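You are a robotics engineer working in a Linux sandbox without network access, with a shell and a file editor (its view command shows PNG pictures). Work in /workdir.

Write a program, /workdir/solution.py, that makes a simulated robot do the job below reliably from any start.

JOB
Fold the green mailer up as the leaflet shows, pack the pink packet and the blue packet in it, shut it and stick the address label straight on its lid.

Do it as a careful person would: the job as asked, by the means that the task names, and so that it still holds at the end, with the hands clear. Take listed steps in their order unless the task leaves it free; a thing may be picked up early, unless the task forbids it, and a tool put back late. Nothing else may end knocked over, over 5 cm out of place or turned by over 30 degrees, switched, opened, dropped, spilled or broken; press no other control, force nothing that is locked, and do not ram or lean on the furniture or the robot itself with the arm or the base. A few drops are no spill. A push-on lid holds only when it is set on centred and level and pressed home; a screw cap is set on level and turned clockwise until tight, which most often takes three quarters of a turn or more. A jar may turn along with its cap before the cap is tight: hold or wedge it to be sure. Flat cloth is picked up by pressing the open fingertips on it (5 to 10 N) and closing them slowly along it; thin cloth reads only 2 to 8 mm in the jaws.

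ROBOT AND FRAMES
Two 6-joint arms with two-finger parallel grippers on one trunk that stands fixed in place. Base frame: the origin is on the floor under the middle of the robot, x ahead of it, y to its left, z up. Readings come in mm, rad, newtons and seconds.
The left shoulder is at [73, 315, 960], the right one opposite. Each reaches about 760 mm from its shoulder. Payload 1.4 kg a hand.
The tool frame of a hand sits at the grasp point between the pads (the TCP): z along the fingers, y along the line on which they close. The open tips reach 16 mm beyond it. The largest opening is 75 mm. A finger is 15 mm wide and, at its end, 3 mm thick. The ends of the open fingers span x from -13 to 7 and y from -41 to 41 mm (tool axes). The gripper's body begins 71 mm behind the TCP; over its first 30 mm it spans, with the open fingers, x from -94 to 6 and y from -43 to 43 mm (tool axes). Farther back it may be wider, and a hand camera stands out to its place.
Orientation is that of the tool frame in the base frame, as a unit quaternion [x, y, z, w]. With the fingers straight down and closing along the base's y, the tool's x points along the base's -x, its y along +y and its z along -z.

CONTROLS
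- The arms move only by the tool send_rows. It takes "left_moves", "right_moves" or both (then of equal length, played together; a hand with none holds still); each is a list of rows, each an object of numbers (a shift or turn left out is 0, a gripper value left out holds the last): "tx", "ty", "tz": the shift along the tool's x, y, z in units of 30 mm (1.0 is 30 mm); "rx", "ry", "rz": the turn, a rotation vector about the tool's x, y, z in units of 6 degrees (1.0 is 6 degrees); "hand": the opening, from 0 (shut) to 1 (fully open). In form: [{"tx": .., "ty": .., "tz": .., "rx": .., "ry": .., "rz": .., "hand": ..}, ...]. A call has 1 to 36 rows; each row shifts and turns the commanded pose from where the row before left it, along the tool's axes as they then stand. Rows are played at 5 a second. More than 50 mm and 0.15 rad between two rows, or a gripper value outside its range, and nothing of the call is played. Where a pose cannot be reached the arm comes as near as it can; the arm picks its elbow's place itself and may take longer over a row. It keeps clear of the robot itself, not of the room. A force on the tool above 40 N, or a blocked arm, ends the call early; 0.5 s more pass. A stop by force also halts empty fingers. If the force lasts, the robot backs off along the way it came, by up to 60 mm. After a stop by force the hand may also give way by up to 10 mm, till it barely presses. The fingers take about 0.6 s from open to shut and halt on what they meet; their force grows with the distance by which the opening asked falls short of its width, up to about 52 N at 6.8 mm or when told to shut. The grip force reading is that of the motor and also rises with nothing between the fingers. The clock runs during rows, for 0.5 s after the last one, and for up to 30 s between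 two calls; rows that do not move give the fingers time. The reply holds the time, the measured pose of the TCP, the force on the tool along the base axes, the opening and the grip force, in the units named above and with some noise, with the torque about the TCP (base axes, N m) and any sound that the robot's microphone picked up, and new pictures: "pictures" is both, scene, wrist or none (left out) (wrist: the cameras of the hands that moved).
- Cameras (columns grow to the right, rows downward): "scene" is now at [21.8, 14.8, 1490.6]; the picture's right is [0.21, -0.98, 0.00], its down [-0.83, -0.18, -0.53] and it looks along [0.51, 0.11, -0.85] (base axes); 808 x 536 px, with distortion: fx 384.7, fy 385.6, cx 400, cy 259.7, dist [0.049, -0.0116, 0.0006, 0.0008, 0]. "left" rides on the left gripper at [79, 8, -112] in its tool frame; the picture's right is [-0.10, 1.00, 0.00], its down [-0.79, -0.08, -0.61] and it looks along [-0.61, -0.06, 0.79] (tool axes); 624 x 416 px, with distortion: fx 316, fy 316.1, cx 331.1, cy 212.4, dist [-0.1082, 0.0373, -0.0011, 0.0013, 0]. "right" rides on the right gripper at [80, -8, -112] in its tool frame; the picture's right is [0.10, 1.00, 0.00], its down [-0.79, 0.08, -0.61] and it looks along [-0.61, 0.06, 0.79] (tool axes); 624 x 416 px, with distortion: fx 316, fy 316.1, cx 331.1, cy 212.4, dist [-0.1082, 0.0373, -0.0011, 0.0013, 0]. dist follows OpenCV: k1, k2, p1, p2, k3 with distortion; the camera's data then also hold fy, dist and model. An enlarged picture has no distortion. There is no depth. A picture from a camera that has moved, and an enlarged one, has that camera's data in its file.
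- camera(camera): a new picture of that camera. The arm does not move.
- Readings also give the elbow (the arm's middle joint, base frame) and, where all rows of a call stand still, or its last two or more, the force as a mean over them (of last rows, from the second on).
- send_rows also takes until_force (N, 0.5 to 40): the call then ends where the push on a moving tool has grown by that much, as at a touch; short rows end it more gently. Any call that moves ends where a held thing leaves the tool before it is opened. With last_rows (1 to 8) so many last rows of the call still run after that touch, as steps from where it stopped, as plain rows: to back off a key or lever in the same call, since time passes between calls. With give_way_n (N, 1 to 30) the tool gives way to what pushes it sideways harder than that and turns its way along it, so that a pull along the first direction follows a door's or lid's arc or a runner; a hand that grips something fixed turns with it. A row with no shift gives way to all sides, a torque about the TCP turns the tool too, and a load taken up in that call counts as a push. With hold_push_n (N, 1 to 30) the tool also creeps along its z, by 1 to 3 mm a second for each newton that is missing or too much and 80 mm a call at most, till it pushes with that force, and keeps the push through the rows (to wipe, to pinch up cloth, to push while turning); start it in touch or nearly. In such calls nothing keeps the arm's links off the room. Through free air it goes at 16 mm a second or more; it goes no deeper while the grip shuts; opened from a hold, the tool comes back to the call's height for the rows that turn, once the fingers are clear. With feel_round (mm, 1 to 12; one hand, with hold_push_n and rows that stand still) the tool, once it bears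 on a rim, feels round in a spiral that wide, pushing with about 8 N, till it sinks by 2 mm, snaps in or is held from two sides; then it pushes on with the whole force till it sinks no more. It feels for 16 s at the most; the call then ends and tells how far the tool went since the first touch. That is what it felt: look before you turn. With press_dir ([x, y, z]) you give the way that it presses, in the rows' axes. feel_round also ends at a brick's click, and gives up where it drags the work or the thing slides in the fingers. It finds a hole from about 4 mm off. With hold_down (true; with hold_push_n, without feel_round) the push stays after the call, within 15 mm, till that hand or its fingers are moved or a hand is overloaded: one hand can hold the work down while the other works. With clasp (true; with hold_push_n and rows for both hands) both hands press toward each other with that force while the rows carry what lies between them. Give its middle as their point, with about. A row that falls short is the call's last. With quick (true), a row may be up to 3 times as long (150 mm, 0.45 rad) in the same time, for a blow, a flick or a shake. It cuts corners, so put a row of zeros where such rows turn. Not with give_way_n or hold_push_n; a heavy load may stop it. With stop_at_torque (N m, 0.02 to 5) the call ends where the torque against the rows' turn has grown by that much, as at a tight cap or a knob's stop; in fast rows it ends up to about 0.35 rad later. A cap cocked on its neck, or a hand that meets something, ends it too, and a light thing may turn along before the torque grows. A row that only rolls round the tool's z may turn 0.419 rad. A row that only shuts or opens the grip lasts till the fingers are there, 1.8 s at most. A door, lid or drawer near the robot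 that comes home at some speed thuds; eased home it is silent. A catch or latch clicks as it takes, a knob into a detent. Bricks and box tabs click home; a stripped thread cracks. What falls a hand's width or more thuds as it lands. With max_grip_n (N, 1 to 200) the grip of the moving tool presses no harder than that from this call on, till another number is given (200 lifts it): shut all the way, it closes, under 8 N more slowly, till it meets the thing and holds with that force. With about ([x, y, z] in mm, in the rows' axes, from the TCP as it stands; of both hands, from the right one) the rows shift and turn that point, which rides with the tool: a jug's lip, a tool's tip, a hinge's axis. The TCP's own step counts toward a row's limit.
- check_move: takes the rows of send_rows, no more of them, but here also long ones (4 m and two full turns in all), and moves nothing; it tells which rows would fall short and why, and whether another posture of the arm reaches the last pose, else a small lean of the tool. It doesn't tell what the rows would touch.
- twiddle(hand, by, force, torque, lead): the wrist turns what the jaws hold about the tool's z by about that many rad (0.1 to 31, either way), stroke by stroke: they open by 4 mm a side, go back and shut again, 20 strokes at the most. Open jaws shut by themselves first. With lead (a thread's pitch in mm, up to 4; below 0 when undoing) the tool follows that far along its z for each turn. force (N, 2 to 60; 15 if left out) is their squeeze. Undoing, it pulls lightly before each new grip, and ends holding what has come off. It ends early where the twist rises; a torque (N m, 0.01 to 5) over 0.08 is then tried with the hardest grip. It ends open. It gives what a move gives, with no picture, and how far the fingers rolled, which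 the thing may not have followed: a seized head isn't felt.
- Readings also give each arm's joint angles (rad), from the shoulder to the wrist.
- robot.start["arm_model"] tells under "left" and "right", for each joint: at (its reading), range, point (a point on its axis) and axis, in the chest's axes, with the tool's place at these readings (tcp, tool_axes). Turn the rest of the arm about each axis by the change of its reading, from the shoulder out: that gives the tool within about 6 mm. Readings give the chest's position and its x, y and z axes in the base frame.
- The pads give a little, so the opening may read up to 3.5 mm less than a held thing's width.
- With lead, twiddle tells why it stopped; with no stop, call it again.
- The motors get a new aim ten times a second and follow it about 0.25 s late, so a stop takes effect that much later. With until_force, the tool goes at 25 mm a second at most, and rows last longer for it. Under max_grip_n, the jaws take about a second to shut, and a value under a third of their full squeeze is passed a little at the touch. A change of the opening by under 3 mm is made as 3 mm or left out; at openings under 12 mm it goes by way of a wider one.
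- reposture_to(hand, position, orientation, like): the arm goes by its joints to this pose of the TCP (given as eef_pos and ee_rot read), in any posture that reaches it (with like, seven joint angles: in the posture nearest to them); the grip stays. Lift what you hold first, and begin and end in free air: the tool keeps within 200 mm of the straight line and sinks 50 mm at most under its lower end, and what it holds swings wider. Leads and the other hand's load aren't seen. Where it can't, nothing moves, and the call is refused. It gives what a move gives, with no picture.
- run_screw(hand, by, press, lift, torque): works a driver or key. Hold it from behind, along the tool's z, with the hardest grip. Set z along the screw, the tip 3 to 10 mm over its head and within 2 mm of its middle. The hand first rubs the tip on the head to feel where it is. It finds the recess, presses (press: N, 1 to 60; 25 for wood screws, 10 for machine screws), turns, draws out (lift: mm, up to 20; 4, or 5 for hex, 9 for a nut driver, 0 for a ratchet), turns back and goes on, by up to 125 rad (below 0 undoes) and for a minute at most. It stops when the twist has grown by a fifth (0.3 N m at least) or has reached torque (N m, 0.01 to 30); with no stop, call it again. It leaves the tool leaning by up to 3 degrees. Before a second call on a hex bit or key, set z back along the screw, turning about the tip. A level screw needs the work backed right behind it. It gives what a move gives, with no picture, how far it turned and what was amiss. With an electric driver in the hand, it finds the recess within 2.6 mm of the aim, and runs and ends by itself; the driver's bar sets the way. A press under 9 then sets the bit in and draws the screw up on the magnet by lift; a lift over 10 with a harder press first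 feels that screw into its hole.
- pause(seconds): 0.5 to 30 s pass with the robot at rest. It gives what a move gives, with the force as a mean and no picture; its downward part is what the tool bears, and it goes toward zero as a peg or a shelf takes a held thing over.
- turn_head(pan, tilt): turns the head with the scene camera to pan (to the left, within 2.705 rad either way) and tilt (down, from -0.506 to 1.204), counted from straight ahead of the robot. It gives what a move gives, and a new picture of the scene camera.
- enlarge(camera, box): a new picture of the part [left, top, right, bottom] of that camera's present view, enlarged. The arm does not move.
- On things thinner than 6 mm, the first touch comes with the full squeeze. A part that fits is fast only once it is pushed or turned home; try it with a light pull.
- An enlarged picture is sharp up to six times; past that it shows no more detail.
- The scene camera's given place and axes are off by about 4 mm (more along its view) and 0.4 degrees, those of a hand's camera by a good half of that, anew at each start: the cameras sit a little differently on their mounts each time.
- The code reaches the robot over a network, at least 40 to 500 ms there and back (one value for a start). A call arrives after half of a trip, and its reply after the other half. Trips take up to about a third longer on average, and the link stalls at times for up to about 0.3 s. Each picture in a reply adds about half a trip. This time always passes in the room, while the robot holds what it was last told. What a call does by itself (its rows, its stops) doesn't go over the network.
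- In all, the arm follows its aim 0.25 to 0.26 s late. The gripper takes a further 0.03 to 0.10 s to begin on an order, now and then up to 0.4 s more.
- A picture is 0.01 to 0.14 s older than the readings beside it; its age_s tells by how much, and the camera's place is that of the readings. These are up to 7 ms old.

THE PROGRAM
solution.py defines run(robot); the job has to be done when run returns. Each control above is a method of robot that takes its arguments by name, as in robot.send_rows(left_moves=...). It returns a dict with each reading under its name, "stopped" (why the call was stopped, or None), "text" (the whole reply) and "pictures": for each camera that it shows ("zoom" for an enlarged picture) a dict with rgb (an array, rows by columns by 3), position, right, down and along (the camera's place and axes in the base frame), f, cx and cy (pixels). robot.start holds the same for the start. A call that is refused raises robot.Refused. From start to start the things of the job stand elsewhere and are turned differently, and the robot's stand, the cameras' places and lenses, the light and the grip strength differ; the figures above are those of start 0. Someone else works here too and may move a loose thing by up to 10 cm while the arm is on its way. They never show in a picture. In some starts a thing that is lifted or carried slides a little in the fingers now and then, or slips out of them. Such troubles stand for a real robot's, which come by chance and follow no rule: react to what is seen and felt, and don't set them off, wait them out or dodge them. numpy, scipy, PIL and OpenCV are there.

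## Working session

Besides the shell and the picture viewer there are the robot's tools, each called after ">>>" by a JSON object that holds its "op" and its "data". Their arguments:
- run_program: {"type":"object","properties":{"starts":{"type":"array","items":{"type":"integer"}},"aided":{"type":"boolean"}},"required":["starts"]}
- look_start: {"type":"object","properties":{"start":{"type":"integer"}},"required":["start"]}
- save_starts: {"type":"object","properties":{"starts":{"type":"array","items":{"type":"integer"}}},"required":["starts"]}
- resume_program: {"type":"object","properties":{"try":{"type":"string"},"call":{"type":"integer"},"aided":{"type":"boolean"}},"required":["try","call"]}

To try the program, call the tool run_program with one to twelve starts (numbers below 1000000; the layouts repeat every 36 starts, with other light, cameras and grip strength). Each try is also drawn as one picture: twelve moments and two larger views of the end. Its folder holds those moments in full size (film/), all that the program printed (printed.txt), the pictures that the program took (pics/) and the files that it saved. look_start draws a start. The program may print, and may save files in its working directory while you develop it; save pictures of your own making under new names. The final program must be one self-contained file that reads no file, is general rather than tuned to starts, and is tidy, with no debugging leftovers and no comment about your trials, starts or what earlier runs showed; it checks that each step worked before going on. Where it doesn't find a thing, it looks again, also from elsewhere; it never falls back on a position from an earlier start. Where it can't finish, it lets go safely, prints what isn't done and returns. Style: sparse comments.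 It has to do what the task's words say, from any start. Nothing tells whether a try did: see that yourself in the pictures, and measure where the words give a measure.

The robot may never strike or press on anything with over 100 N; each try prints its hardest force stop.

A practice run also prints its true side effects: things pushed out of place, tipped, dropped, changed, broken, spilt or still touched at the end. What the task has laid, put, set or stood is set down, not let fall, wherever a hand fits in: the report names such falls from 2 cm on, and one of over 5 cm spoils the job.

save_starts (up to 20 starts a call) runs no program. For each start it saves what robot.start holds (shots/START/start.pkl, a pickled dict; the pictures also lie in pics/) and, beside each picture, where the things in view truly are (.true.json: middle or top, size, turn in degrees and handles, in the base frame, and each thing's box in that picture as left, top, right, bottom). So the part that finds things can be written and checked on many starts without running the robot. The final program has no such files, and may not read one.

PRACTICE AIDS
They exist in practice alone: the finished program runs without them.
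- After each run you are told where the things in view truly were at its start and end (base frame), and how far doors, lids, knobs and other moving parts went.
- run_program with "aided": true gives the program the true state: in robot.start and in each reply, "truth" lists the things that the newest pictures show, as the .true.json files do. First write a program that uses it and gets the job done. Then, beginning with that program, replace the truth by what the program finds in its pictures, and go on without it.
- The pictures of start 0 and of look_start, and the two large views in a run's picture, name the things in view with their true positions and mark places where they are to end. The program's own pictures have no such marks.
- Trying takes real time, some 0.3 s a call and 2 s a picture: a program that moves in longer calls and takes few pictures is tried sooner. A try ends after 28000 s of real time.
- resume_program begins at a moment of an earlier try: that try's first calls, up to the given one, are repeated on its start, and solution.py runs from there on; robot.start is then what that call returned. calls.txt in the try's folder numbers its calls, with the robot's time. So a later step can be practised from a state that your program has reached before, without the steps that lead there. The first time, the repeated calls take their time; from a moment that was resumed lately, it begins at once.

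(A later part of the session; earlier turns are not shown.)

```bash
cd /workdir && cat src/plan.py src/mover.py src/main.py src/dev3.py
```

```text
# A hand's part in a step: it exerts force at its point `at` and may touch the panels `on` or the card within `near` of it.
# It is kept on course along the first `free` of its axes and follows the card along the others.
Touch = namedtuple("Touch", "pose opening force at on axes free near", defaults=(0.0, NONE, TIP, (), np.eye(3), 0, 0))
Stage = namedtuple("Stage", "hands place angles")
RANDOM = np.random.default_rng(0)


def turn(axis, degrees):
    return rot_exp(math.radians(degrees) * unit(axis))


def tipped(point, axis, degrees):
    return nudge(np.r_[NONE, math.radians(degrees) * unit(axis)], np.array(point, float))


def leaning(right, back, spin, side=1):
    """Fingers down in the mailer's axes, the wrist leaning right and back, the camera spun from the front to the right."""
    down = np.array([[0.0, -1, 0], [-1, 0, 0], [0, 0, -1]])
    return rot_y(math.radians(side * right)) @ rot_x(-math.radians(back)) @ rot_z(math.radians(side * spin)) @ down


def posed(R, point, at=TIP):
    return frame(R, np.asarray(point, float) - R @ at)


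def backed(touch, shift, **changes):
    return touch._replace(**{"pose": shifted(touch.pose, shift), "force": NONE, "free": 0, **changes})


def carried(touch, move):
    return touch._replace(pose=move @ touch.pose, force=move[:3, :3] @ touch.force, axes=touch.axes @ move[:3, :3].T)


def limbs(arm, q):
    """The hand's pose and points along the arm."""
    T, joints = arm.links(q + arm.offset)
    _, elbow, wrist, knuckle = apply(arm.base, joints)
    return arm.base @ T, np.array([knuckle, wrist, 0.75 * wrist + 0.25 * elbow, (wrist + elbow) / 2, elbow])


def apart(one, two):
    spare = [np.linalg.norm(one[2][:, None] - two[2], axis=2).min() - 145]
    for (shape, T, _), (other, U, limb) in ((one, two), (two, one)):
        spare += [shape.distances(apply(inverse(T) @ U, other.points)).min() - 15, shape.distances(apply(inverse(T), limb)).min() - 70]
    return min(spare)


def margins(stage, room):
    """Spare distances (mm) from joint limits, the table, the room, the card and the other hand."""
    angles = tuple(stage.angles.items())
    card = apply(stage.place, card_points(angles))
    out = {"card room": room.distances(card[::2])[len(TRUNK.solids):].min() + 8, "card table": card[:, 2].min() - TABLE + 20}
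    real, sent = [], []
    for arm, touch in stage.hands.items():
        q, shape, back = arm.solve(touch.pose), hand_shape(4 * round(touch.opening / 4)), inverse(touch.pose)
        reached, limb = limbs(arm, q)
        points = apply(touch.pose, shape.points)
        pressed = q + arm.lean(q, touch.force, touch.at) if touch.force.any() else q
        slack = 100 * min(arm.slack(q), arm.slack(pressed))
        stretch = min(arm.stretch(q), arm.stretch(pressed) + 3) - (gap(reached, touch.pose)[0] if arm.stretch(q) < 0.7 else 0)
        command, joints = arm.links(pressed)
        near = shape.distances(apply(back, card))
        if touch.on or touch.near:
            others = apply(back @ stage.place, card_points(angles, touch.on))
            near[:2] = shape.distances(others[((others - touch.at) ** 2).sum(1) > touch.near ** 2])[:2]
        out[arm.name + " joints"] = min(2 * slack, slack * math.sin(q[4]), 100 * math.sin(q[4]) - 17, stretch - 6)
        out[arm.name + " trunk"] = min(TRUNK.distances(apply(command, shape.points)).min() - 17, TRUNK.distances(joints[2:]).min() - 62)
        out[arm.name + " table"] = points[shape.points[:, 2] < -45, 2].min() - TABLE - 8
        motor = limb[1] + 28 * np.array([math.sin(q[0]), arm.side * math.cos(q[0]), 0])
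        out[arm.name + " room"] = min(room.distances(points).min(), room.distances(np.r_[limb, [motor]]).min() - 55)
        out[arm.name + " fingers"] = 2 * near[:2].min()
        out[arm.name + " card"] = min(near[2:].min(), np.linalg.norm(card[::6, None] - limb, axis=2).min() - 45)
        real.append((shape, touch.pose, limb))
        sent.append(real[-1] if pressed is q else (shape, *limbs(arm, pressed)))
    if len(real) == 2:
        out["hands"] = apart(*real)
        out["commands"] = apart(*sent) + 5 if any(t.force.any() for t in stage.hands.values()) else out["hands"] + 5
    return out


def choose(make, room, ranges, others=(), wanted=15.0, tries=4):
    """The settings, each given as (liked, low, high), that leave the most room in the stages that make(*settings) gives."""
    liked, low, high = np.array(ranges, float).T
    span = high - low

    def spare(x):
        return np.array([m for stage in make(*(low + (x - 1) * span)) for m in margins(stage, room).values()])

    def misfit(x):
        lack = np.maximum(wanted - spare(x), 0)
        return np.r_[lack * np.sqrt(1 + np.minimum(lack, 2 * wanted) / 4), 12 * (x - 1 - (liked - low) / span)]

    starts = [1 + (np.array(guess) - low) / span for guess in (liked, *others)]
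    best = None
    for i in range(len(starts) + tries - 1):
        x = starts[i] if i < len(starts) else min(1 + RANDOM.random((15, len(span))), key=lambda x: (misfit(x) ** 2).sum())
        fit = least_squares(misfit, np.clip(x, 1.001, 1.999), bounds=(1, 2), diff_step=0.004, max_nfev=20, ftol=0.02, xtol=0.003)
        if best is None or fit.cost < best.cost:
            best, least = fit, spare(fit.x).min()
        if least > wanted / 2:
            break
    return low + (best.x - 1) * span, least
class Mover(Body):
    """Moves the hands among the things on the table."""

    def __init__(self, robot):
        super().__init__(robot)
        self.place, self.angles, self.table, self.room = np.eye(4), dict.fromkeys(PANELS, 0.0), None, None
        self.loose, self.others, self.cramped = {}, [], Counter()

    def furnish(self, *without):
        loose = [apply(T, SOLIDS[name]) for name, T in self.loose.items() if name not in without]
        self.room = Shape(*TRUNK.solids, *(apply(self.table, wall) for wall in WALLS), *loose, *self.others, pitch=2000)

    def on_table(self, points):
        """How far the points lie behind the table's front edge."""
        return apply(inverse(self.table), points)[..., 0] + DEPTH

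    def hand(self, side):
        return self.right if side > 0 else self.left

    def stage(self, hands, angles=None, place=None):
        return Stage(hands, self.place if place is None else place, {**self.angles, **(angles or {})})

    def best(self, make, ranges, others=(), ways=((),)):
        """The room that the best of the ways leaves, and that way (a tuple of first arguments for make) with its settings."""
        found = []
        for way in ways:
            settings, least = choose(partial(make, *way), self.room, ranges, others)
            found.append((least, [*way, *settings]))
            if least > 6:
                break
        return max(found, key=lambda f: f[0])

    def approved(self, what, make, least, settings):
        self.planned(what, make, settings)
        if least < -4 - 2 * min(3, self.cramped[what]):
            self.cramped[what] += 1
            raise NoRoom(f"there is no room to {what}")
        return settings

    def plan(self, what, make, *choices, **more):
        return self.approved(what, make, *self.best(make, *choices, **more))

    def resting(self, arm):
        wall = 300 - apply(inverse(self.table), [290, 300, TABLE])[1]
        return Touch(posed(attitude(-15 * arm.side, 20), [290, min(420 * arm.side, wall - 125), 1040]))

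    def rest(self, *arms):
        for arm in arms or self.arms:
            if gap(arm.goal, self.resting(arm).pose)[0] > 15:
                self.travel(arm, self.resting(arm))

    def route(self, arm, touch, wanted):
        """Joint positions by which the arm gets to the pose, as clear of everything as may be."""
        other = self.hand(arm.side)
        opening = max(touch.opening, arm.grip * WIDEST)

        def spare(q):
            hands = {arm: Touch(arm.true_pose(q), opening), other: Touch(other.goal, other.grip * WIDEST)}
            found = margins(self.stage(hands), self.room)
            return np.array([found["hands"]] + [found[f"{arm.name} {name}"] for name in ("trunk", "table", "room", "fingers", "card")])

        def lack(q):
            T = arm.true_pose(q)
            needed = np.min([least - 2 + 0.2 * gap(T, end)[0] for least, end in zip(given, ends)], axis=0)
            return np.maximum(np.minimum(needed, wanted) - spare(q), 0) @ [1, 0.5, 1, 2, 0.5, 1]

        ends = [arm.goal, touch.pose]
        poses = [shifted(T, d) for T in ends for k in (50, 120, 200) for d in (k * UP, -k * T[:3, 2], k * unit([-0.3, arm.side, 1]))]
        poses += [shifted(blend(*ends, 0.5), [x, y * arm.side, z]) for x, y, z in ((0, 0, 120), (0, 120, 80), (-80, 60, 160))]
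        nodes = [arm.aim, arm.solve(touch.pose)] + [q for q in map(arm.solve, poses + [self.resting(arm).pose]) if arm.at_ease(q, 0.03)]
        given = [spare(q) for q in nodes[:2]]
        cost = np.linalg.norm((np.array(nodes)[:, None] - nodes) * [2, 2, 2, 1, 1, 1], axis=2) + 0.05
        tried = set()
        while True:
            before, way = dijkstra(cost, indices=0, return_predecessors=True)[1], [1]
            while way[0]:
                way.insert(0, before[way[0]])
            new = [leg for leg in zip(way, way[1:]) if leg not in tried]
            if not new:
                self.noted("route", arm, sum(cost[leg] for leg in zip(way, way[1:])), way)
                return [nodes[i] for i in way]
            for i, j in new:
                along = np.linspace(nodes[i], nodes[j], int(cost[i, j] / 0.09) + 3)
                cost[i, j] = cost[j, i] = cost[i, j] + (max(map(lack, along)) / 5) ** 2
                tried |= {(i, j), (j, i)}

    def travel(self, arm, touch, clearance=24.0):
        way = self.route(arm, touch, clearance)
        path = [q for start, end in zip(way, way[1:]) for q in self.sweep(arm, start, end)]
        grips = np.where(np.arange(len(path)) < len(path) // 2, arm.grip, touch.opening / WIDEST)
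        if not self.play({arm: arm.check(path)}, {arm: grips}, {arm: np.zeros((len(path), 6))}):
            raise Failed(f"the {arm.name} arm was stopped on its way")

    def glide(self, *steps, step=15.0, rows=1, **options):
        """Take the hands through these touches in straight lines, with their forces and openings."""
        arms = list(steps[0])
        paths, grips, leads = ({arm: [] for arm in arms} for _ in range(3))
        last = {arm: (arm.goal, arm.grip, arm.lead) for arm in arms}
        for hands in steps:
            sizes = [gap(last[arm][0], hands[arm].pose) for arm in arms]
            jaws = max(abs(t.opening - last[arm][1] * WIDEST) * t.force.any() for arm, t in hands.items())
            n = max(rows, *(math.ceil(max(d / step, a / 0.1, jaws / 6)) for d, a in sizes))
            for arm in arms:
                touch, (T, grip, lead) = hands[arm], last[arm]
                last[arm] = touch.pose, touch.opening / WIDEST, arm.lean(arm.solve(touch.pose), touch.force, touch.at)
                for s in np.arange(1, n + 1) / n:
                    paths[arm] += arm.check([arm.solve(blend(T, touch.pose, s))])
                    grips[arm].append(min(1.0, max(0.0, grip + s * (last[arm][1] - grip))))
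                    leads[arm].append(lead + s * (last[arm][2] - lead))
        if not self.play(paths, grips, leads, **options):
            raise Failed("a hand was stopped")

    def guide(self, steps, limit=5.0, give=5.0, astray=math.inf, optional=0):
        """Take the hands through these touches, pressing harder or less as they lag or run ahead; the last may be optional."""
        slip = {arm: np.zeros(3) for arm in steps[0]}
        extra = {arm: np.zeros(3) for arm in steps[0]}
        sent = []
        for hands, left in zip(steps, range(len(steps))[::-1]):
            for attempt in range(3 if left else 6):
                sent.append({arm: t._replace(pose=shifted(t.pose, slip[arm] @ t.axes), force=t.force + extra[arm] @ t.axes)
                             for arm, t in hands.items()})
                try:
                    self.glide(sent[-1], rows=1 if attempt else 2)
                except Failed:
                    if left >= optional:
                        raise
                    return self.glide(sent[-3], rows=3)
                lags = []
                for arm, t in hands.items():
                    miss, free = t.axes @ (apply(t.pose, t.at) - apply(arm.pose, t.at)), t.axes[:t.free]
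                    lag = miss[:t.free] + slip[arm][:t.free]
                    slip[arm][t.free:] = np.clip(-miss[t.free:], -give, give)
                    more = 0.8 * np.linalg.solve(free @ arm.give(t.at) @ free.T + np.eye(t.free), lag) + 0.04 * lag
                    extra[arm][:t.free] = np.clip(extra[arm][:t.free] + more, -limit, limit)
                    lags.append(np.linalg.norm(lag))
                    self.trace(arm, t, miss, extra[arm])
                    if abs(miss[1]) > astray and left >= optional:
                        raise Failed("a finger strays on the card")
                if max(lags) < (4 if left else 2):
                    break
            if max(lags) > 15 and left >= optional:
                raise Failed("the card does not follow the hand")

    def approach(self, arm, touch, away, check=None):
        """Bring the hand to the touch from that far away, without its force."""
        self.travel(arm, backed(touch, away))
        if check:
            check()
        self.glide(*[{arm: backed(touch, (left + 4 * touch.force.any()) * unit(away))} for left in (9, 4, 0)])
        self.settle(arm, tries=2)

    def press(self, hands):
        (arm, touch), = hands.items()
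        self.approach(arm, touch, 45 * UP)
        self.glide({arm: touch}, rows=4)

    def leave(self, arm, away, opening=None):
        touch = Touch(arm.goal, arm.grip * WIDEST)
        steps = [touch, touch] if arm.lead.any() else []
        if opening is not None:
            touch = touch._replace(opening=opening)
            steps += [touch] * 3
        least = min(0, margins(self.stage({arm: touch}), self.room)[arm.name + " room"] - 4)
        for shift in strung(NONE, away, 20)[1:]:
            spare, q = margins(self.stage({arm: backed(touch, shift)}), self.room), arm.solve(shifted(touch.pose, shift))
            if spare[arm.name + " trunk"] < -8 or spare[arm.name + " room"] < least or arm.slack(q) < -0.02:
                break
            steps.append(backed(touch, shift))
        self.glide(*[{arm: t} for t in steps or [touch]], step=20)

    def withdraw(self, *arms):
        """Let go, draw the fingers out and go to rest, as far as each of these can be done."""
        busy = [arm for arm in arms if gap(arm.goal, self.resting(arm).pose)[0] > 15]
        for arm in sorted(busy, key=lambda arm: -arm.pose[2, 3]):
            with suppress(Failed, self.robot.Refused):
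                self.relax(arm)
                gripped = arm.opening > 1
                away = np.maximum(-90 * arm.pose[:3, 2], [-90, -90, -10])
                self.leave(arm, away, min(WIDEST, arm.opening + gripped * (22 if away[2] > 45 else 55)))
        for arm in busy:
            with suppress(Failed, self.robot.Refused):
                self.travel(arm, self.resting(arm)._replace(opening=arm.grip * WIDEST))
SIDES = {1: "right", -1: "left"}


class Worker(Labeller):
    def __init__(self, robot):
        super().__init__(robot)
        self.tries = Counter()

    def remaining(self):
        """The steps still to be done, each with its name and the creases that it works on, or None if the next follows at once."""
        angles = self.angles
        if not self.sightings:
            yield "find the things", self.calibrate, []
        if len(self.contacts) < 2:
            yield "lay the blank out", self.lay_out, []
        if angles["front"] < 12.5 - 1.5 * self.tries["lift the front wall"]:
            yield "lift the front wall", self.lift_front, ["front"]
        for wall, action in (("front", self.raise_front), ("back", self.raise_back)):
            if angles[wall] < (76 if angles["back"] < 40 else 66) and max(angles[wall + " ear", side] for side in SIDES) < 40:
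                yield f"raise the {wall} wall", action, [wall, (wall + " ear", 1), (wall + " ear", -1)]
        for side in (-1, 1):
            for wall in ("back", "front"):
                if angles[wall + " ear", side] < 65 and angles["outer", side] < 15:
                    yield f"fold the {SIDES[side]} {wall} ear", partial(self.fold_ear, wall, side), [(wall + " ear", side)]
        for side in (1, -1):
            bent = angles["outer", side] > 19 - 3 * self.tries[f"bend the {SIDES[side]} side up"]
            if angles["back"] < (82 if bent else 86) - 3 * self.tries["stand the back wall up"]:
                yield "stand the back wall up", self.stand_back, []
            if not bent:
                yield f"bend the {SIDES[side]} side up", partial(self.rock, side), [("outer", side)]
            if not self.locked(side):
                yield f"lock the {SIDES[side]} side", partial(self.roll_side, side), [(part, side) for part in ("outer", "top", "inner")]
        for colour in PACKETS:
            if colour not in self.packed:
                yield f"pack the {colour} packet", partial(self.pack, colour), []
        if angles["lid"] < 61:
            for name, flap, side in (("right wing", ("wing", 1), 1), ("left wing", ("wing", -1), -1), ("tuck flap", "tuck", -1)):
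                if angles[flap] < 40 and angles["lid"] < 3 and not self.wings_in:
                    yield f"crease the {name}", partial(self.crease, flap, side), [flap]
            for side in SIDES:
                if side not in self.wings_in:
                    yield f"fold the {SIDES[side]} wing in", partial(self.flatten_wing, side), ["lid"]
            yield "tuck the lid in", self.shut_lid, ["lid", "tuck"]
        if angles["lid"] < 90:
            yield "press the lid shut", self.press_lid, ["lid"]
        if not self.label_hold:
            yield "take the label", self.take_label, None
        if not self.label_laid:
            yield "stick the label on", self.lay_label, []
        if not self.label_rubbed:
            yield "rub the label down", self.rub_label, []

    def work(self):
        while step := next(self.remaining(), None):
            name, action, creases = step
            self.tries[name] += 1
            if self.tries[name] > 5:
                raise Failed(f"five tries to {name} have failed")
            self.noted("step", name)
            try:
                action()
                if creases is None:
                    continue
                self.rest()
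            except (Failed, self.robot.Refused) as failure:
                print(f"Could not {name}: {failure}.")
                self.noted("failed", failure)
                self.withdraw(*self.arms)
            self.look(*creases or [])


def run(robot):
    worker = Worker(robot)
    try:
        worker.work()
    except (Failed, robot.Refused) as failure:
        worker.withdraw(*worker.arms)
        print(f"Stopped, as {failure}. Not done: {', '.join(name for name, _, _ in worker.remaining())}.")
import os, pickle, sys, io, zlib, time, glob, traceback
np.set_printoptions(precision=1, suppress=True, linewidth=190)
STEPSNAP=0; LOG=None; DRY=False; T0=time.time(); NSNAP=[0]; TRUTH={}
def log(*a):
    global LOG
    LOG = LOG or open('log.txt', 'w'); _print(*a, file=LOG, flush=True)
_print=print
NAMES={'front wall':'front','back wall':'back','lid':'lid','tuck flap':'tuck'}
for _w,_s in(('right',1),('left',-1)):
    for _a,_b in(('front ear',)*2,('back ear',)*2,('lid wing','wing'),('outer wall','outer'),('wall top','top'),('inner wall','inner')): NAMES[f'{_w} {_a}']=(_b,_s)
def short(k): return k if isinstance(k,str) else 'LR'[k[1]>0]+''.join(w[0] for w in k[0].split())
def true_angles(): return {v:TRUTH['green mailer '+k]['now'] for k,v in NAMES.items() if 'green mailer '+k in TRUTH}
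def where(n):
    t=TRUTH.get(n); return f"{[round(c) for c in t['centre']]} {t['yaw']:.0f}"+(f" tilt {t['tilt']}" if t.get('tilt') else '') if t else '-'
def mine(T): return f"{[round(c) for c in T[:3,3]]} {heading(T):.0f}"
def told(est=None):
    o=[]
    for k,v in sorted(true_angles().items(),key=lambda kv:short(kv[0])):
        off=est is not None and abs(est[k]-v)>3.5
        if off or abs(v)>1.5 and abs(v-90)>3: o.append('%s=%.0f'%(short(k),v)+('(%.0f)'%est[k] if off else ''))
    return ' '.join(o)
def save(tag,rgb,pts=()):
    im=np.nan_to_num(rgb)[:,:,::-1].astype(np.uint8).copy()
    for p in pts: cv2.circle(im,tuple(int(round(k)) for k in p),1,(0,0,255))
    cv2.imwrite(f's{NSNAP[0]:03d}_{tag}.jpg',im); NSNAP[0]+=1; return 's%03d'%(NSNAP[0]-1)
def snap(b,tag,cam='scene'):
    if cam=='scene':
        x,y=b.wide.project(apply(b.place,[0,20,50])); r=b.robot.enlarge(camera=cam,box=[int(x-150),int(y-110),int(x+150),int(y+90)]); cam='zoom'
    else: r=b.robot.camera(camera=cam)
    log('*',save(tag,r['pictures'][cam]['rgb']),tag,where('green mailer'),told(),'open',[a.opening for a in b.arms]); return r
def trace(b,arm,t,miss,extra): log('    ',arm.name[0],'miss',miss,'F',t.axes@t.force,'extra',extra[:t.free],'read',-t.axes@arm.force); STEPSNAP and b.snap('g',arm.name)
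def worst(make,settings,room):
    w={}
    for i,st in enumerate(make(*settings)):
        for k,v in margins(st,room).items():
            if v<float(os.environ.get("SHOW",6)) and v<w.get(k,(99,))[0]: w[k]=(round(v),i)
    return w
def planned(b,what,make,s):
    w=worst(make,s,b.room); log('  plan',what,np.array(s).round().astype(int).tolist(),w); b.drawn(what,make(*s))
    for a in b.arms:
        m,i=w.get(a.name+' joints',(9,0))
        if m<0: log('    joints',a.name,np.round(a.solve(make(*s)[i].hands[a].pose),2).tolist())
class Until(BaseException): pass
def noted(b,what,*a):
    if what=='route':
        if a[1]>12: log('  route',a[0].name,'%.0f'%a[1],[int(i) for i in a[2]])
    elif what in('find','hover'):
        n,v,T,sc=a; k=n.split()[0]; log(' ',what,save(what,v.rgb,v.project(apply(T,Shape(SOLIDS[k],pitch=8).points))),n,mine(T),'%.2f'%sc,'true',where('address label' if k=='label' else k+' packet'))
    elif what in('look','glance'):
        v,F=a; log(' ',what,save(what,v.rgb,v.project(contour(v.eye,F.place,F.angles)[0])),F.agreed,F.missed,mine(F.place),'true',where('green mailer'),told(F.angles))
    elif what=='sighting':
        v,F=a; d=gap(F.place,b.place); log('     sight',save(what,v.rgb,v.project(contour(v.eye,F.place,F.angles)[0])),F.agreed,F.missed,'%.1f %.1f'%(d[0],np.degrees(d[1])))
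    elif what=='adjusted': r=a[0][len(b.errors):].reshape(-1,6); log('  adjusted max %.1f'%np.abs(b.errors).max(),'rms',np.sqrt((r**2).mean(1)))
    elif what=='course': log('  course',[(round(c),[bearings(p).round().astype(int).tolist() for p in ps]) for c,_,ps in sorted(a[0],key=lambda f:f[0])][:1])
    elif what=='failed': log('FAILED',a[0]); b.snap('failed')
    elif what=='step':
        b.nstep=getattr(b,'nstep',-1)+1; checkpoint(b,a[0])
        if UNTIL and UNTIL in a[0]: raise Until
    else: log(' ',what,*[np.round(x) if not isinstance(x,str) else x for x in a])
Mover.snap=snap; Mover.trace=trace; Mover.planned=planned; Mover.noted=noted; Mover.drawn=lambda *a:None
_take=Body.take
def take(self,reply):
    odd=[l for l in reply['text'].split('\n') if not l.startswith(('t:','left_','right_','chest','head pan','taken','stops so far')) and not('joints allow' in l and '[0.0, 0.0]' not in l and '[0.0, -0.0]' not in l) and 'times;' not in l]
    if odd and reply.get('t'): log('!!',reply.get('t'),' | '.join(odd)[:300])
    return _take(self,reply)
Body.take=take
class Counted:
    def __init__(self,robot,n=0): self._r,self._n=robot,n; self.start,self.Refused=robot.start,robot.Refused
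    def __getattr__(self,name):
        f=getattr(self._r,name)
        def call(**k):
            if os.path.exists('/workdir/tmp/STOP') or time.time()-T0>LIMIT: raise Until
            self._n+=1; r=f(**k)
            if r.get('pictures') and r.get('truth'): TRUTH.clear(); TRUTH.update({t['name']:t for t in r['truth']})
            return r
        return call
class _P(pickle.Pickler):
    def persistent_id(self,o):
        if isinstance(o,Counted): return 'robot'
        if isinstance(o,type) and globals().get(o.__name__) is o and o.__module__ in(Body.__module__,Touch.__module__): return o.__name__
def checkpoint(b,name):
    f=io.BytesIO(); keep=b.reply,b.wide.rgb; b.reply={k:v for k,v in b.reply.items() if k!='pictures'}; b.seen=None; b.wide.rgb=np.zeros(b.wide.rgb.shape,bool)
    _P(f).dump(b); b.reply,b.wide.rgb=keep
    pickle.dump((b.robot._n,zlib.compress(f.getvalue())),open(f'ck_{b.nstep}.pkl','wb'))
    log('==',b.nstep,name,'| call',b.robot._n,'t',b.reply.get('t'),'real %.0f cpu %.0f'%(time.time()-T0,time.process_time()))
def restore(robot,path):
    n,blob=pickle.load(open(path,'rb')); robot=Counted(robot,n)
    class U(pickle.Unpickler):
        def persistent_load(self,k): return robot if k=='robot' else globals()[k]
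    b=U(io.BytesIO(zlib.decompress(blob))).load(); b.nstep-=1; b.tries=Counter(); b.cramped=Counter(); b.furnish(); return b
def fix(b): pass
def run(robot):
    globals().update(print=lambda *a:None,T0=time.time())
    try:
        if RESUME:
            S=os.getcwd().split('start')[1]; r,k=RESUME.get(S) or RESUME['']; b=restore(robot,glob.glob(f'/workdir/runs/{r:03d}_start{S}/ck_{k}.pkl')[0]); fix(b)
        else: b=Worker(Counted(robot))
        b.work(); log('DONE t',b.reply.get('t'),'real %.0f cpu %.0f'%(time.time()-T0,time.process_time())); b.snap('done'); log(*[n+' '+where(n) for n in('address label','pink packet','blue packet')])
    except Until: log('UNTIL')
    except Failed as e: log('GAVE UP',e)
    except Exception: log('CRASH',traceback.format_exc()[-1500:])
    if not DRY: robot.turn_head(pan=2.5,tilt=0)
```

```bash
cd /workdir && cat src/fold.py
```

```text
def rested(place, angles):
    return shifted(place, UP * (TABLE + CARD / 2 - apply(place, card_points(tuple(angles.items())))[:, 2].min()))


def side_wall(side):
    return ("base", *((part, side) for part in ("outer", "top", "inner", "front ear", "back ear")))


PIN = [(20, -10, 45), (35, 15, 55), (0, -40, 30), (90, -20, 130)]
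# The three crease angles of a side wall; the hand's lean and opening; its push on the card and toward the box.
ROLL = [(40, 0, 0, 55, 0, 0.8, 0), (58, 2, 1, 55, 0, 1.3, 0), (76, 3, 2, 55, 0, 1.5, 0), (90, 6, 5, 55, 0, 2.2, 0),
        (91, 8, 7, 55, 70, 2.3, 0), (92, 18, 15, 50, 70, 3.2, 0), (89, 30, 25, 45, 70, 3.4, -0.5), (85, 42, 35, 40, 70, 3.6, -0.3),
        (83, 54, 45, 34, 68, 3.8, 0), (83, 63, 55, 26, 60, 4.0, 1), (84, 70, 65, 18, 50, 4.0, 2.5), (86, 76, 72, 10, 38, 4.0, 3.5)]


class Folder(Arranger):
    def nudging(self, angles, panel, along, depth, R, opening=0.0, finger=0, free=1, moments=None):
        """A fingertip on a panel's outer face, `depth` in from its edge, holding its crease at that angle."""
        angles = {**self.angles, **angles}
        _, crease, away, _ = PANELS[panel]
        T = panel_pose(panel, angles)
        out, normal = T[:3, :2] @ away, T[:3, 2]
        edge = apply(T, [*(crease + np.multiply(away, panel_size(panel)[1]) + along * np.abs(away[::-1])), 0])
        flanks = np.concatenate([(FINGER[4:8] * [1, s, 1] - TIP) @ R.T for s in ([finger] if finger else [1, -1])])
        ride = np.clip(np.arctan2(flanks @ normal, flanks @ out).max(), 0, 1.2) if R[:, 2] @ out < 0 else 0
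        corner = 5.5 * abs(R[:, 0] @ normal) + (1.2 if finger else 2.5) * abs(R[:, 1] @ normal)
        tip = edge - depth * (math.cos(ride) * out + math.sin(ride) * normal) - corner * normal
        contact = edge if ride else tip
        moments = {panel: crease_moment(panel, angles[panel], self.angles[panel]), **(moments or {})}
        levers = np.array([cross(axis, contact - point) for point, axis in (crease_line(name, angles) for name in moments)])
        force = np.linalg.solve(levers.T @ levers + 60 * np.eye(3), levers.T @ list(moments.values()))
        at, turned = TIP + [0, finger * (opening / 2 + 1.2), 0], self.place[:3, :3]
        axes = np.array([normal, out, cross(normal, out)]) @ turned.T
        return Touch(self.place @ posed(R, tip, at), opening, turned @ force, at, (), axes, free, depth + 10)

    def pinning(self, side, u, right, back, spin):
        pose = self.place @ posed(leaning(right, back, spin, side), [side * u, 0, CARD + 2])
        return {self.hand(side): Touch(pose, force=-20 * UP, near=25)}

    def lift_front(self):
        """With one fingertip pressed on the base and the other against the front wall's edge, tip the hand till the crease gives."""
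        def spanning(tilt, finger, v, height, push, side, u, lean):
            at = TIP + [0, side * finger * 36.5, 0]
            pose = self.place @ posed(turn([-1, 0, 0], tilt) @ leaning(lean, 0, 90, side), [side * u, v, height + 5 * abs(sin(lean))], at)
            return {self.hand(side): Touch(pose, 72, -push * UP, at, ("base", "front"))}

        states = (-6, 1, -131, 44, 0), (-2.5, -1, -45, 3, 23), (29, -1, -45, 3, 23)
        way = self.prepare("lift the front wall", lambda *s: [self.stage(spanning(*state, *s)) for state in states],
                           [(45, 28, 65), (0, -10, 30)], ways=[(1,), (-1,)])
        arm = self.hand(way[0])
        self.approach(arm, spanning(-6, 1, -131, 4, 0, *way)[arm], 40 * UP, self.glance)
        self.glide(spanning(-6, 1, -130, 0, 0.5, *way), spanning(-6, 1, -118, 0.5, 0, *way), step=2)
        self.settle(arm, tries=1)
        self.snap("nudged", arm.name)
        level = spanning(*states[1], *way)[arm]
        self.glide({arm: backed(level, NONE)}, {arm: level._replace(at=0.83 * level.at + 0.17 * TIP)}, rows=4)
        self.hold(arm, 3, 0, max_grip_n=14)
        self.snap("shut", arm.name)
        if arm.opening < 55:
            raise Failed("the finger missed the front wall's edge")
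        with suppress(Failed):
            self.glide(*[{arm: spanning(tilt, *states[2][1:], *way)[arm]._replace(opening=0)} for tilt in range(2, 30, 3)])
        self.snap("tipped", arm.name)
        self.hold(arm, 2, 1)
        self.glide(spanning(24, -1, -45, 6, 0, *way), spanning(10, -1, -52, 55, 0, *way), rows=3, max_grip_n=200)
        self.angles["front"] = 10

    def raise_front(self):
        left, right = self.arms

        def pushed(angle, u, entry, lean, back, *pin):
            lean, depth = np.interp(angle, [22, 80], [entry, lean]), np.interp(angle, [3, 16, 35, 60], [0, 8, 8, 15])
            touch = self.nudging({"front": angle}, "front", u, depth - 6 * abs(sin(lean)) * (angle < 20), leaning(lean, back, 90), 32, 1)
            held = Touch(self.place @ posed(leaning(*pin, -1), [-18, 32, CARD + 2]), force=-20 * UP, near=25)
            return self.stage({right: touch, left: held}, {"front": angle})

        def stages(*settings):
            course = [pushed(angle, *settings) for angle in (rest, 90, 158)]
            return [self.stage({right: backed(course[0].hands[right], -10 * self.place[:3, 1])}), *course]

        rest = self.angles["front"]
        settings = self.prepare("raise the front wall", stages, [(35, 20, 55), (0, -15, 15), (25, 0, 45), (-30, -45, -25)] + PIN[1:])
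        first = pushed(rest, *settings).hands
        self.press({left: first[left]})
        self.glance()
        first = pushed(rest, *settings).hands
        self.approach(right, backed(first[right], -10 * self.place[:3, 1]), 45 * UP)
        self.glide({right: first[right]}, step=4)
        self.guide([{right: pushed(a, *settings).hands[right]} for a in (*range(22, 143, 12), 150, 158) if a > rest], give=4, astray=11.5, optional=2)
        self.snap("front", "right")
        self.robot.pause(seconds=18)
        self.angles.update({"front": 93, ("front ear", 1): -22, ("front ear", -1): -22})
        free = backed(pushed(85, *settings).hands[right], NONE)
        self.glide({right: pushed(128, *settings).hands[right]}, {right: free}, {right: backed(free, -45 * free.pose[:3, 2])}, rows=3)
        self.leave(left, 80 * UP)

    def raise_back(self):
        """Break the back crease by lifting the base, take the lid while it hangs in the air, and pull the back wall over by it."""
        left, right = self.arms
        broken = 30.0

        def lifting(angle, u, slant, *pin):
            place, angles = self.place @ tipped([0, 59, CARD / 2], [-1, 0, 0], angle), {"back": angle, "front": min(self.angles["front"], 104 - angle)}
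            grip = self.front_grip(place, angles, u, slant)
            force = place[:3, 2] * (crease_moment("back", angle, 0) / 118 + 0.2)
            held = Touch(self.place @ posed(leaning(*pin, -1), [-45, 76, CARD + 2]), force=-14 * UP, near=25)
            return self.stage({right: grip._replace(force=force, axes=place[:3, [2, 1, 0]].T, free=1), left: held}, angles, place)

        def both(place, angles, u, slant, v, skew, loaded=False):
            angles = {**self.angles, **angles}
            lid = place @ panel_pose("lid", angles) @ gripping(-60, v, -skew)
            crease = apply(inverse(lid) @ place, crease_line("lid", angles)[0] + [u, 0, 0])
            wall = (place @ panel_pose("back", angles))[:3, [2, 1, 0]].T
            bend = crease_moment("back", angles["back"], broken) + np.interp(angles["back"], [140, 157], [0, 130])
            unbend = crease_moment("lid", angles["lid"], 0)
            pushes = [(bend - unbend) / 63, min(-bend / 118 - 0.5, (bend - unbend) / 63 * cos(angles["back"]))]
            force = np.linalg.lstsq([wall[0], place[:3, 2]], pushes, rcond=None)[0] * loaded
            counter = -force * [1, 1, angles["back"] < 80] - loaded * UP * (angles["back"] >= 80)
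            return self.stage({left: Touch(lid, 0, force, crease, ("lid", ("wing", -1)), wall, 1),
                               right: self.front_grip(place, angles, u, slant)._replace(force=counter, axes=place[:3, [1, 0, 2]].T, free=1)},
                              angles, place)

        def taking(tilt, roll, yaw, pull, sag, *grips, swung=1.0):
            R = turn(UP, swung * yaw) @ turn([0, 1, 0], roll) @ turn([-1, 0, 0], tilt + 0.8 * roll + broken)
            angles = {**self.angles, "front": 85 - sag, "back": broken}
            return both(rested(self.place @ posed(R, [0, -59 - pull, 0], [0, -59, 0]), angles), angles, *grips)

        def bending(angle, *grips):
            return both(self.place, {"front": np.interp(angle, [95, 157], [82, 66]), "back": angle, "lid": np.interp(angle, [95, 157], [0, -50])}, *grips, loaded=True)

        def lowering(share, take, *grips):
            angles = {**self.angles, "front": 82, "back": 80}
            angles = {name: angle + share * (angles[name] - angle) for name, angle in take.angles.items()}
            return both(rested(blend(take.place, self.place, share), angles), angles, *grips, loaded=True)

        def stages(*settings):
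            take, grips = taking(*settings), settings[5:]
            wide = take.hands[left]._replace(opening=WIDEST)
            eased = both(self.place, {"back": 92, "lid": -22}, *grips)
            out = backed(eased.hands[left], -85 * eased.hands[left].pose[:3, 2], opening=WIDEST)
            passed = [taking(*settings, swung=share)._replace(hands={}) for share in (0.35, 0.7)]
            passed += [stage._replace(hands={right: stage.hands[right]}) for stage in (lifting(58, *grips[:2], 0, 0, 0), taking(*settings, swung=0))]
            return [take._replace(hands={**take.hands, left: t}) for t in (wide, backed(wide, -85 * take.place[:3, 0]))] + [
                lowering(0.35, take, *grips), lowering(0.7, take, *grips), bending(110, *grips), bending(157, *grips), eased._replace(hands={left: out}), *passed]

        settings = self.prepare("raise the back wall", stages, [
            (5, -5, 30), (15, 0, 35), (0, -40, 40), (0, -60, 100), (15, 0, 30), (10, -30, 50), (25, -10, 45), (180, 160, 205), (20, -10, 40)])
        grips = settings[5:]
        pin = self.plan("break the back crease", lambda *s: [lifting(a, *grips[:2], *s) for a in (0, 58)], [(40, 15, 60), (0, -30, 40), (60, -30, 130)])
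        flat = lifting(0, *grips[:2], *pin).hands
        self.grasp(right, flat[right], -60 * flat[right].pose[:3, 2], check=self.glance)
        self.press({left: flat[left]})
        self.guide([{right: lifting(a, *grips[:2], *pin).hands[right]} for a in (8, 18, 28, 38, 48, 58)], limit=3)
        self.snap("broken")
        self.glide(*[{right: backed(lifting(a, *grips[:2], *pin).hands[right], NONE)} for a in (48, 39, broken)])
        target, rests, eased = self.place, self.angles, lifting(broken, *grips[:2], *pin)
        drawn, take = taking(*settings, swung=0), taking(*settings)
        try:
            self.place, self.angles = eased.place, eased.angles
            self.leave(left, -90 * flat[left].pose[:3, 2])
            self.rest(left)
            self.glide(*[{right: stage.hands[right]._replace(force=0.4 * UP)} for stage in (drawn, take)])
            self.settle(right, tries=1)
            self.place, self.angles = take.place, take.angles
            self.snap("lifted")
            self.grasp(left, take.hands[left], -85 * take.place[:3, 0], WIDEST)
        except Failed:
            self.withdraw(left)
            self.glide({right: drawn.hands[right]}, {right: backed(flat[right], NONE)}, step=8)
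            self.place = target
            self.withdraw(right)
            self.touch_base(left)
            raise
        finally:
            self.place, self.angles = target, rests
        self.glide(*[lowering(share, take, *grips).hands for share in np.linspace(0.1, 1, 10)])
        self.snap("down")
        self.guide([bending(angle, *grips).hands for angle in (90, 104, 118, 130, 140, 149, 157)], limit=4, give=10, optional=2)
        self.snap("bent")
        self.robot.pause(seconds=18)
        self.angles.update({"back": 92, "lid": -22, ("back ear", 1): -22, ("back ear", -1): -22})
        rest = both(target, {}, *grips).hands
        self.glide(rest, rows=8)
        self.leave(left, -85 * rest[left].pose[:3, 2], WIDEST)
        self.leave(right, 65 * UP, 30)

    def fold_ear(self, wall, side):
        arm, ear, way = self.hand(side), (wall + " ear", side), 1 if wall == "back" else -1
        start = self.angles[ear]

        def touch(angle, right, back, spin, swing):
            R = turn(UP, -side * way * swing * (1 - angle / 145)) @ leaning(right, back, spin, side)
            push = self.nudging({ear: angle, wall: upright(angle)}, ear, way * 81, np.interp(angle, [0, 50], [17, 20]), R)
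            return push._replace(force=0.85 * push.force - UP * np.interp(angle, [60, 110], [0, 1.2]))

        def upright(angle):
            return np.interp(angle, [0, 60], [self.angles[wall], 90])

        def stages(*settings):
            first, holder = touch(start, *settings[:4]), self.pinning(-side, *settings[4:])
            return [self.stage({arm: backed(first, 30 * first.axes[1] - 10 * first.axes[0]), **holder})] + [
                self.stage({arm: touch(a, *settings[:4]), **holder}, {ear: a, wall: upright(a)}) for a in (start, 40, 90, 145)]

        leans = [(45, 25, 72), (-10, -35, 35), (-40, -100, 130), (0, -30, 30)]
        others = [(*lean, *(liked for liked, _, _ in PIN)) for lean in ((50, 0, -80, 0), (65, 0, 20, 0))]
        lean, pin = np.split(np.array(self.prepare("fold an ear", stages, leans + PIN, others)), 2)
        self.press(self.pinning(-side, *pin))
        self.glance()
        first = touch(start, *lean)
        self.approach(arm, backed(first, -10 * first.axes[0]), 30 * first.axes[1])
        self.guide([{arm: touch(angle, *lean)} for angle in np.linspace(start, 145, 11)[1:]], limit=3, give=1.5, astray=15)
        self.robot.pause(seconds=6)
        self.snap("ear", arm.name)
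        self.angles[ear] = self.angles[wall] = 82
        last = touch(62, *lean)
        self.glide(*[{arm: touch(angle, *lean)} for angle in (125, 105, 85)], {arm: backed(last, NONE)})
        self.leave(arm, -30 * last.pose[:3, 2])
        self.rest(arm)
        self.leave(self.hand(-side), 70 * UP)

    def rock(self, side):
        """Bend a side flap up by tipping the box onto it."""
        arm = self.hand(side)

        def rocked(angle, u, slant, wall=self.angles["front"]):
            place = self.place @ tipped([side * 88.5, 0, CARD / 2], [0, side, 0], angle)
            grip = self.front_grip(place, {"front": wall}, u, slant, side)
            edge = apply(inverse(grip.pose) @ self.place, [side * 135, -50, 0])
            return self.stage({arm: grip._replace(force=-UP * min(4.5, angle / 4), at=edge)}, {("outer", side): angle}, place)

        most, *grip = self.prepare("tip the box", lambda most, *grip: [rocked(a, *grip) for a in (0, most / 2, most)],
                                   [(64, 50, 66), (0, -45, 45), (-10, -35, 25)])
        level, angles = rocked(0, *grip).hands[arm], np.linspace(0, most, 7)
        self.grasp(arm, level, -60 * level.pose[:3, 2], 30, self.glance)
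        self.glide(*[rocked(angle, *grip).hands for angle in angles[1:]])
        self.snap("rocked")
        self.robot.pause(seconds=4)
        self.glide(*[{arm: backed(rocked(angle, *grip).hands[arm], NONE)} for angle in angles[-2::-1]], rocked(0, *grip, 92).hands)
        self.angles["outer", side] = sprung_back(most)
        self.leave(arm, 65 * UP, 30)

    def stand_back(self):
        """Draw the back wall upright by one of its ears, so that they lie low enough for the side walls to fold over them."""
        def drawn(angle, push, side, slant):
            ear = "back ear", side
            pose = self.place @ panel_pose(ear, {**self.angles, "back": angle}) @ gripping(side * 113, 97, -90 - side * slant, -side)
            return self.stage({self.hand(side): Touch(pose, force=-push * UP, on=(ear,))}, {"back": angle})

        def stages(*grip):
            first = drawn(start, 0, *grip)
            return [first._replace(hands={arm: t._replace(opening=30) for arm, t in first.hands.items()}), drawn(91, 3, *grip)]

        start = self.angles["back"]
        grip = self.prepare("stand the back wall up", stages, [(25, 5, 45)], ways=[(side,) for side in (1, -1) if self.angles["top", side] < 20])
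        (arm, first), = drawn(start, 0, *grip).hands.items()
        self.grasp(arm, first, -55 * first.pose[:3, 2], 30, self.glance)
        self.glide(drawn(91, 3, *grip).hands, rows=6)
        self.snap("stood", arm.name)
        self.angles["back"] = 89
        self.leave(arm, -55 * arm.goal[:3, 2], 24)

    def roll_side(self, side):
        """Raise a side flap and roll it over the ears; one that is curled already is first stood up by the outer finger."""
        arm = self.hand(side)
        outer, top, inner = (("outer", side), ("top", side), ("inner", side))
        curled = self.angles[top] + self.angles[inner] > 55

        def rolled(wall, strip, fold, lean, opening, push, inward, v, back, *pin):
            angles, R = {outer: wall, top: strip, inner: fold}, leaning(lean, back, 0, side)
            if push is None:
                touch = self.nudging(angles, outer, v, 25, R, opening, -side)
            else:
                touch = self.nudging(angles, inner, v, 22, R, opening, side, 1 + (strip > 25))
                touch = touch._replace(force=push * touch.axes[0] - inward * side * self.place[:3, 0])
            return self.stage({arm: touch._replace(on=(outer, top, inner)), **self.pinning(-side, *pin)}, angles)

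        def stages(*settings):
            first, *later = (rolled(*course[i], *settings) for i in (0, len(course) // 3, -5, -3, -1))
            holder, (v, back) = self.pinning(-side, *settings[2:]), settings[:2]
            locking = self.squeezing(side, v, back, 22, 4), backed(self.seating(side, 0), 12 * UP, force=-28 * UP)
            later += [self.stage({arm: touch, **holder}, dict.fromkeys((outer, top, inner), 90)) for touch in locking]
            return [self.stage({arm: backed(first.hands[arm], away - 8 * first.hands[arm].axes[0]), **holder}), *later]

        start, away = [self.angles[part] for part in (outer, top, inner)], 32 * side * self.place[:3, 0]
        if curled:
            course = [(wall, *start[1:], 55, 72, None, 0) for wall in np.linspace(min(start[0], 70), 88, 5)] + ROLL[8:]
        else:
            course = [(*start, 55, 0, 0, 0)] + [(state[0], *np.maximum(state[1:3], start[1:]), *state[3:]) for state in ROLL if state[0] > min(start[0] + 5, 80)]
        settings = self.prepare("roll a side wall", stages, [(19, 12, 25), (-25, -45, -5)] + PIN)
        self.press(self.pinning(-side, *settings[2:]))
        self.glance()
        steps = [{arm: rolled(*state, *settings).hands[arm]} for state in course]
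        self.approach(arm, backed(steps[0][arm], -8 * steps[0][arm].axes[0]), away)
        upright = 5 if curled else -7
        self.guide(steps[1:upright], limit=1)
        self.snap("up", arm.name)
        self.guide(steps[upright:-3], limit=3)
        self.snap("over", arm.name)
        self.guide(steps[-3:], limit=3)
        self.snap("rolled", arm.name)
        self.lock_side(side, *settings[:2])
        self.angles.update({outer: 90, top: 90, inner: 90, ("front ear", side): 90, ("back ear", side): 90})
        if self.locked(-side):
            self.angles.update(front=90, back=90)
        self.rest(arm)
        self.leave(self.hand(-side), 70 * UP)

    def locked(self, side):
        return self.angles["inner", side] == 90

    def squeezing(self, side, v, back, lean, lift):
        pose = self.place @ posed(leaning(lean, back, 0, side), [side * 90, v, 26], TIP - [0, side * 4.5, 0])
        return Touch(pose, 0, lift * UP, on=side_wall(side))

    def seating(self, side, push, opening=0):
        return Touch(self.place @ posed(leaning(0, -49, 0, side), [side * 85.5, -44, 67], PALM), opening, -push * UP, PALM, side_wall(side))

    def lock_side(self, side, v, back):
        """Squeeze the rolled flap into a double wall, ease its tabs over the floor, and press them home with the palm."""
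        arm, level = self.hand(side), self.squeezing(side, v, back, 0, -1)
        self.clicks = 0
        self.glide({arm: level}, rows=6)
        for lean in (16, 22, 28):
            self.glide({arm: self.squeezing(side, v, back, lean, 4)}, {arm: level}, rows=5)
            if arm.opening < 11:
                break
        self.snap("squeezed", arm.name)
        if not 6 < arm.opening < 12:
            raise Failed("a side wall does not close")
        self.hold(arm, 3, 0, max_grip_n=9)
        self.glide({arm: self.seating(side, 10)}, rows=8)
        for push in (18, 23, 27, 30):
            self.glide({arm: self.seating(side, push)}, rows=3)
            self.noted("seat", push, arm.miss(PALM), arm.force)
            if self.clicks > 1:
                break
        self.snap("clicked", arm.name)
        self.glide({arm: self.seating(side, 22, 14)}, {arm: self.seating(side, 22, 20)}, {arm: self.seating(side, 0, 20)}, rows=3)
        self.glide({arm: backed(self.seating(side, 0, 20), 75 * UP)}, max_grip_n=200)
        if not self.clicks:
            raise Failed("the tabs of a side wall did not click")
```

```bash
cd /workdir && cat show.sh; W=4 sh show.sh 92 56 4 7 | cut -c1-260
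```

```text
# show.sh RUN START FROM [TO] [all]: log of steps FROM..TO
awk -v a=$3 -v b=${4:-$3} '/^==/{n=$2} n>=a&&n<=b' /workdir/runs/$(printf %03d $1)_start$2/log.txt | grep -v '^!! [0-9.]* stops so far[^|]*$' | ( [ -n "$5" ] && cat || grep -v "^     [lr] miss" ) | sed 's/stops so far[^|]*| //; s/; the commanded pose is now.*//' | cut -c1-${W:-200}
== 4
  pl
  gl
* s0
  lo
== 5
  pl
  pl
  gl
* s0
* s0
FAIL
* s0
  lo
  lo
  lo
  lo
== 6
  pl
  pl
  gl
FAIL
* s0
  lo
  lo
  lo
  lo
== 7
  pl
  pl
  gl
FAIL
* s0
  lo
  lo
  lo
  lo
```

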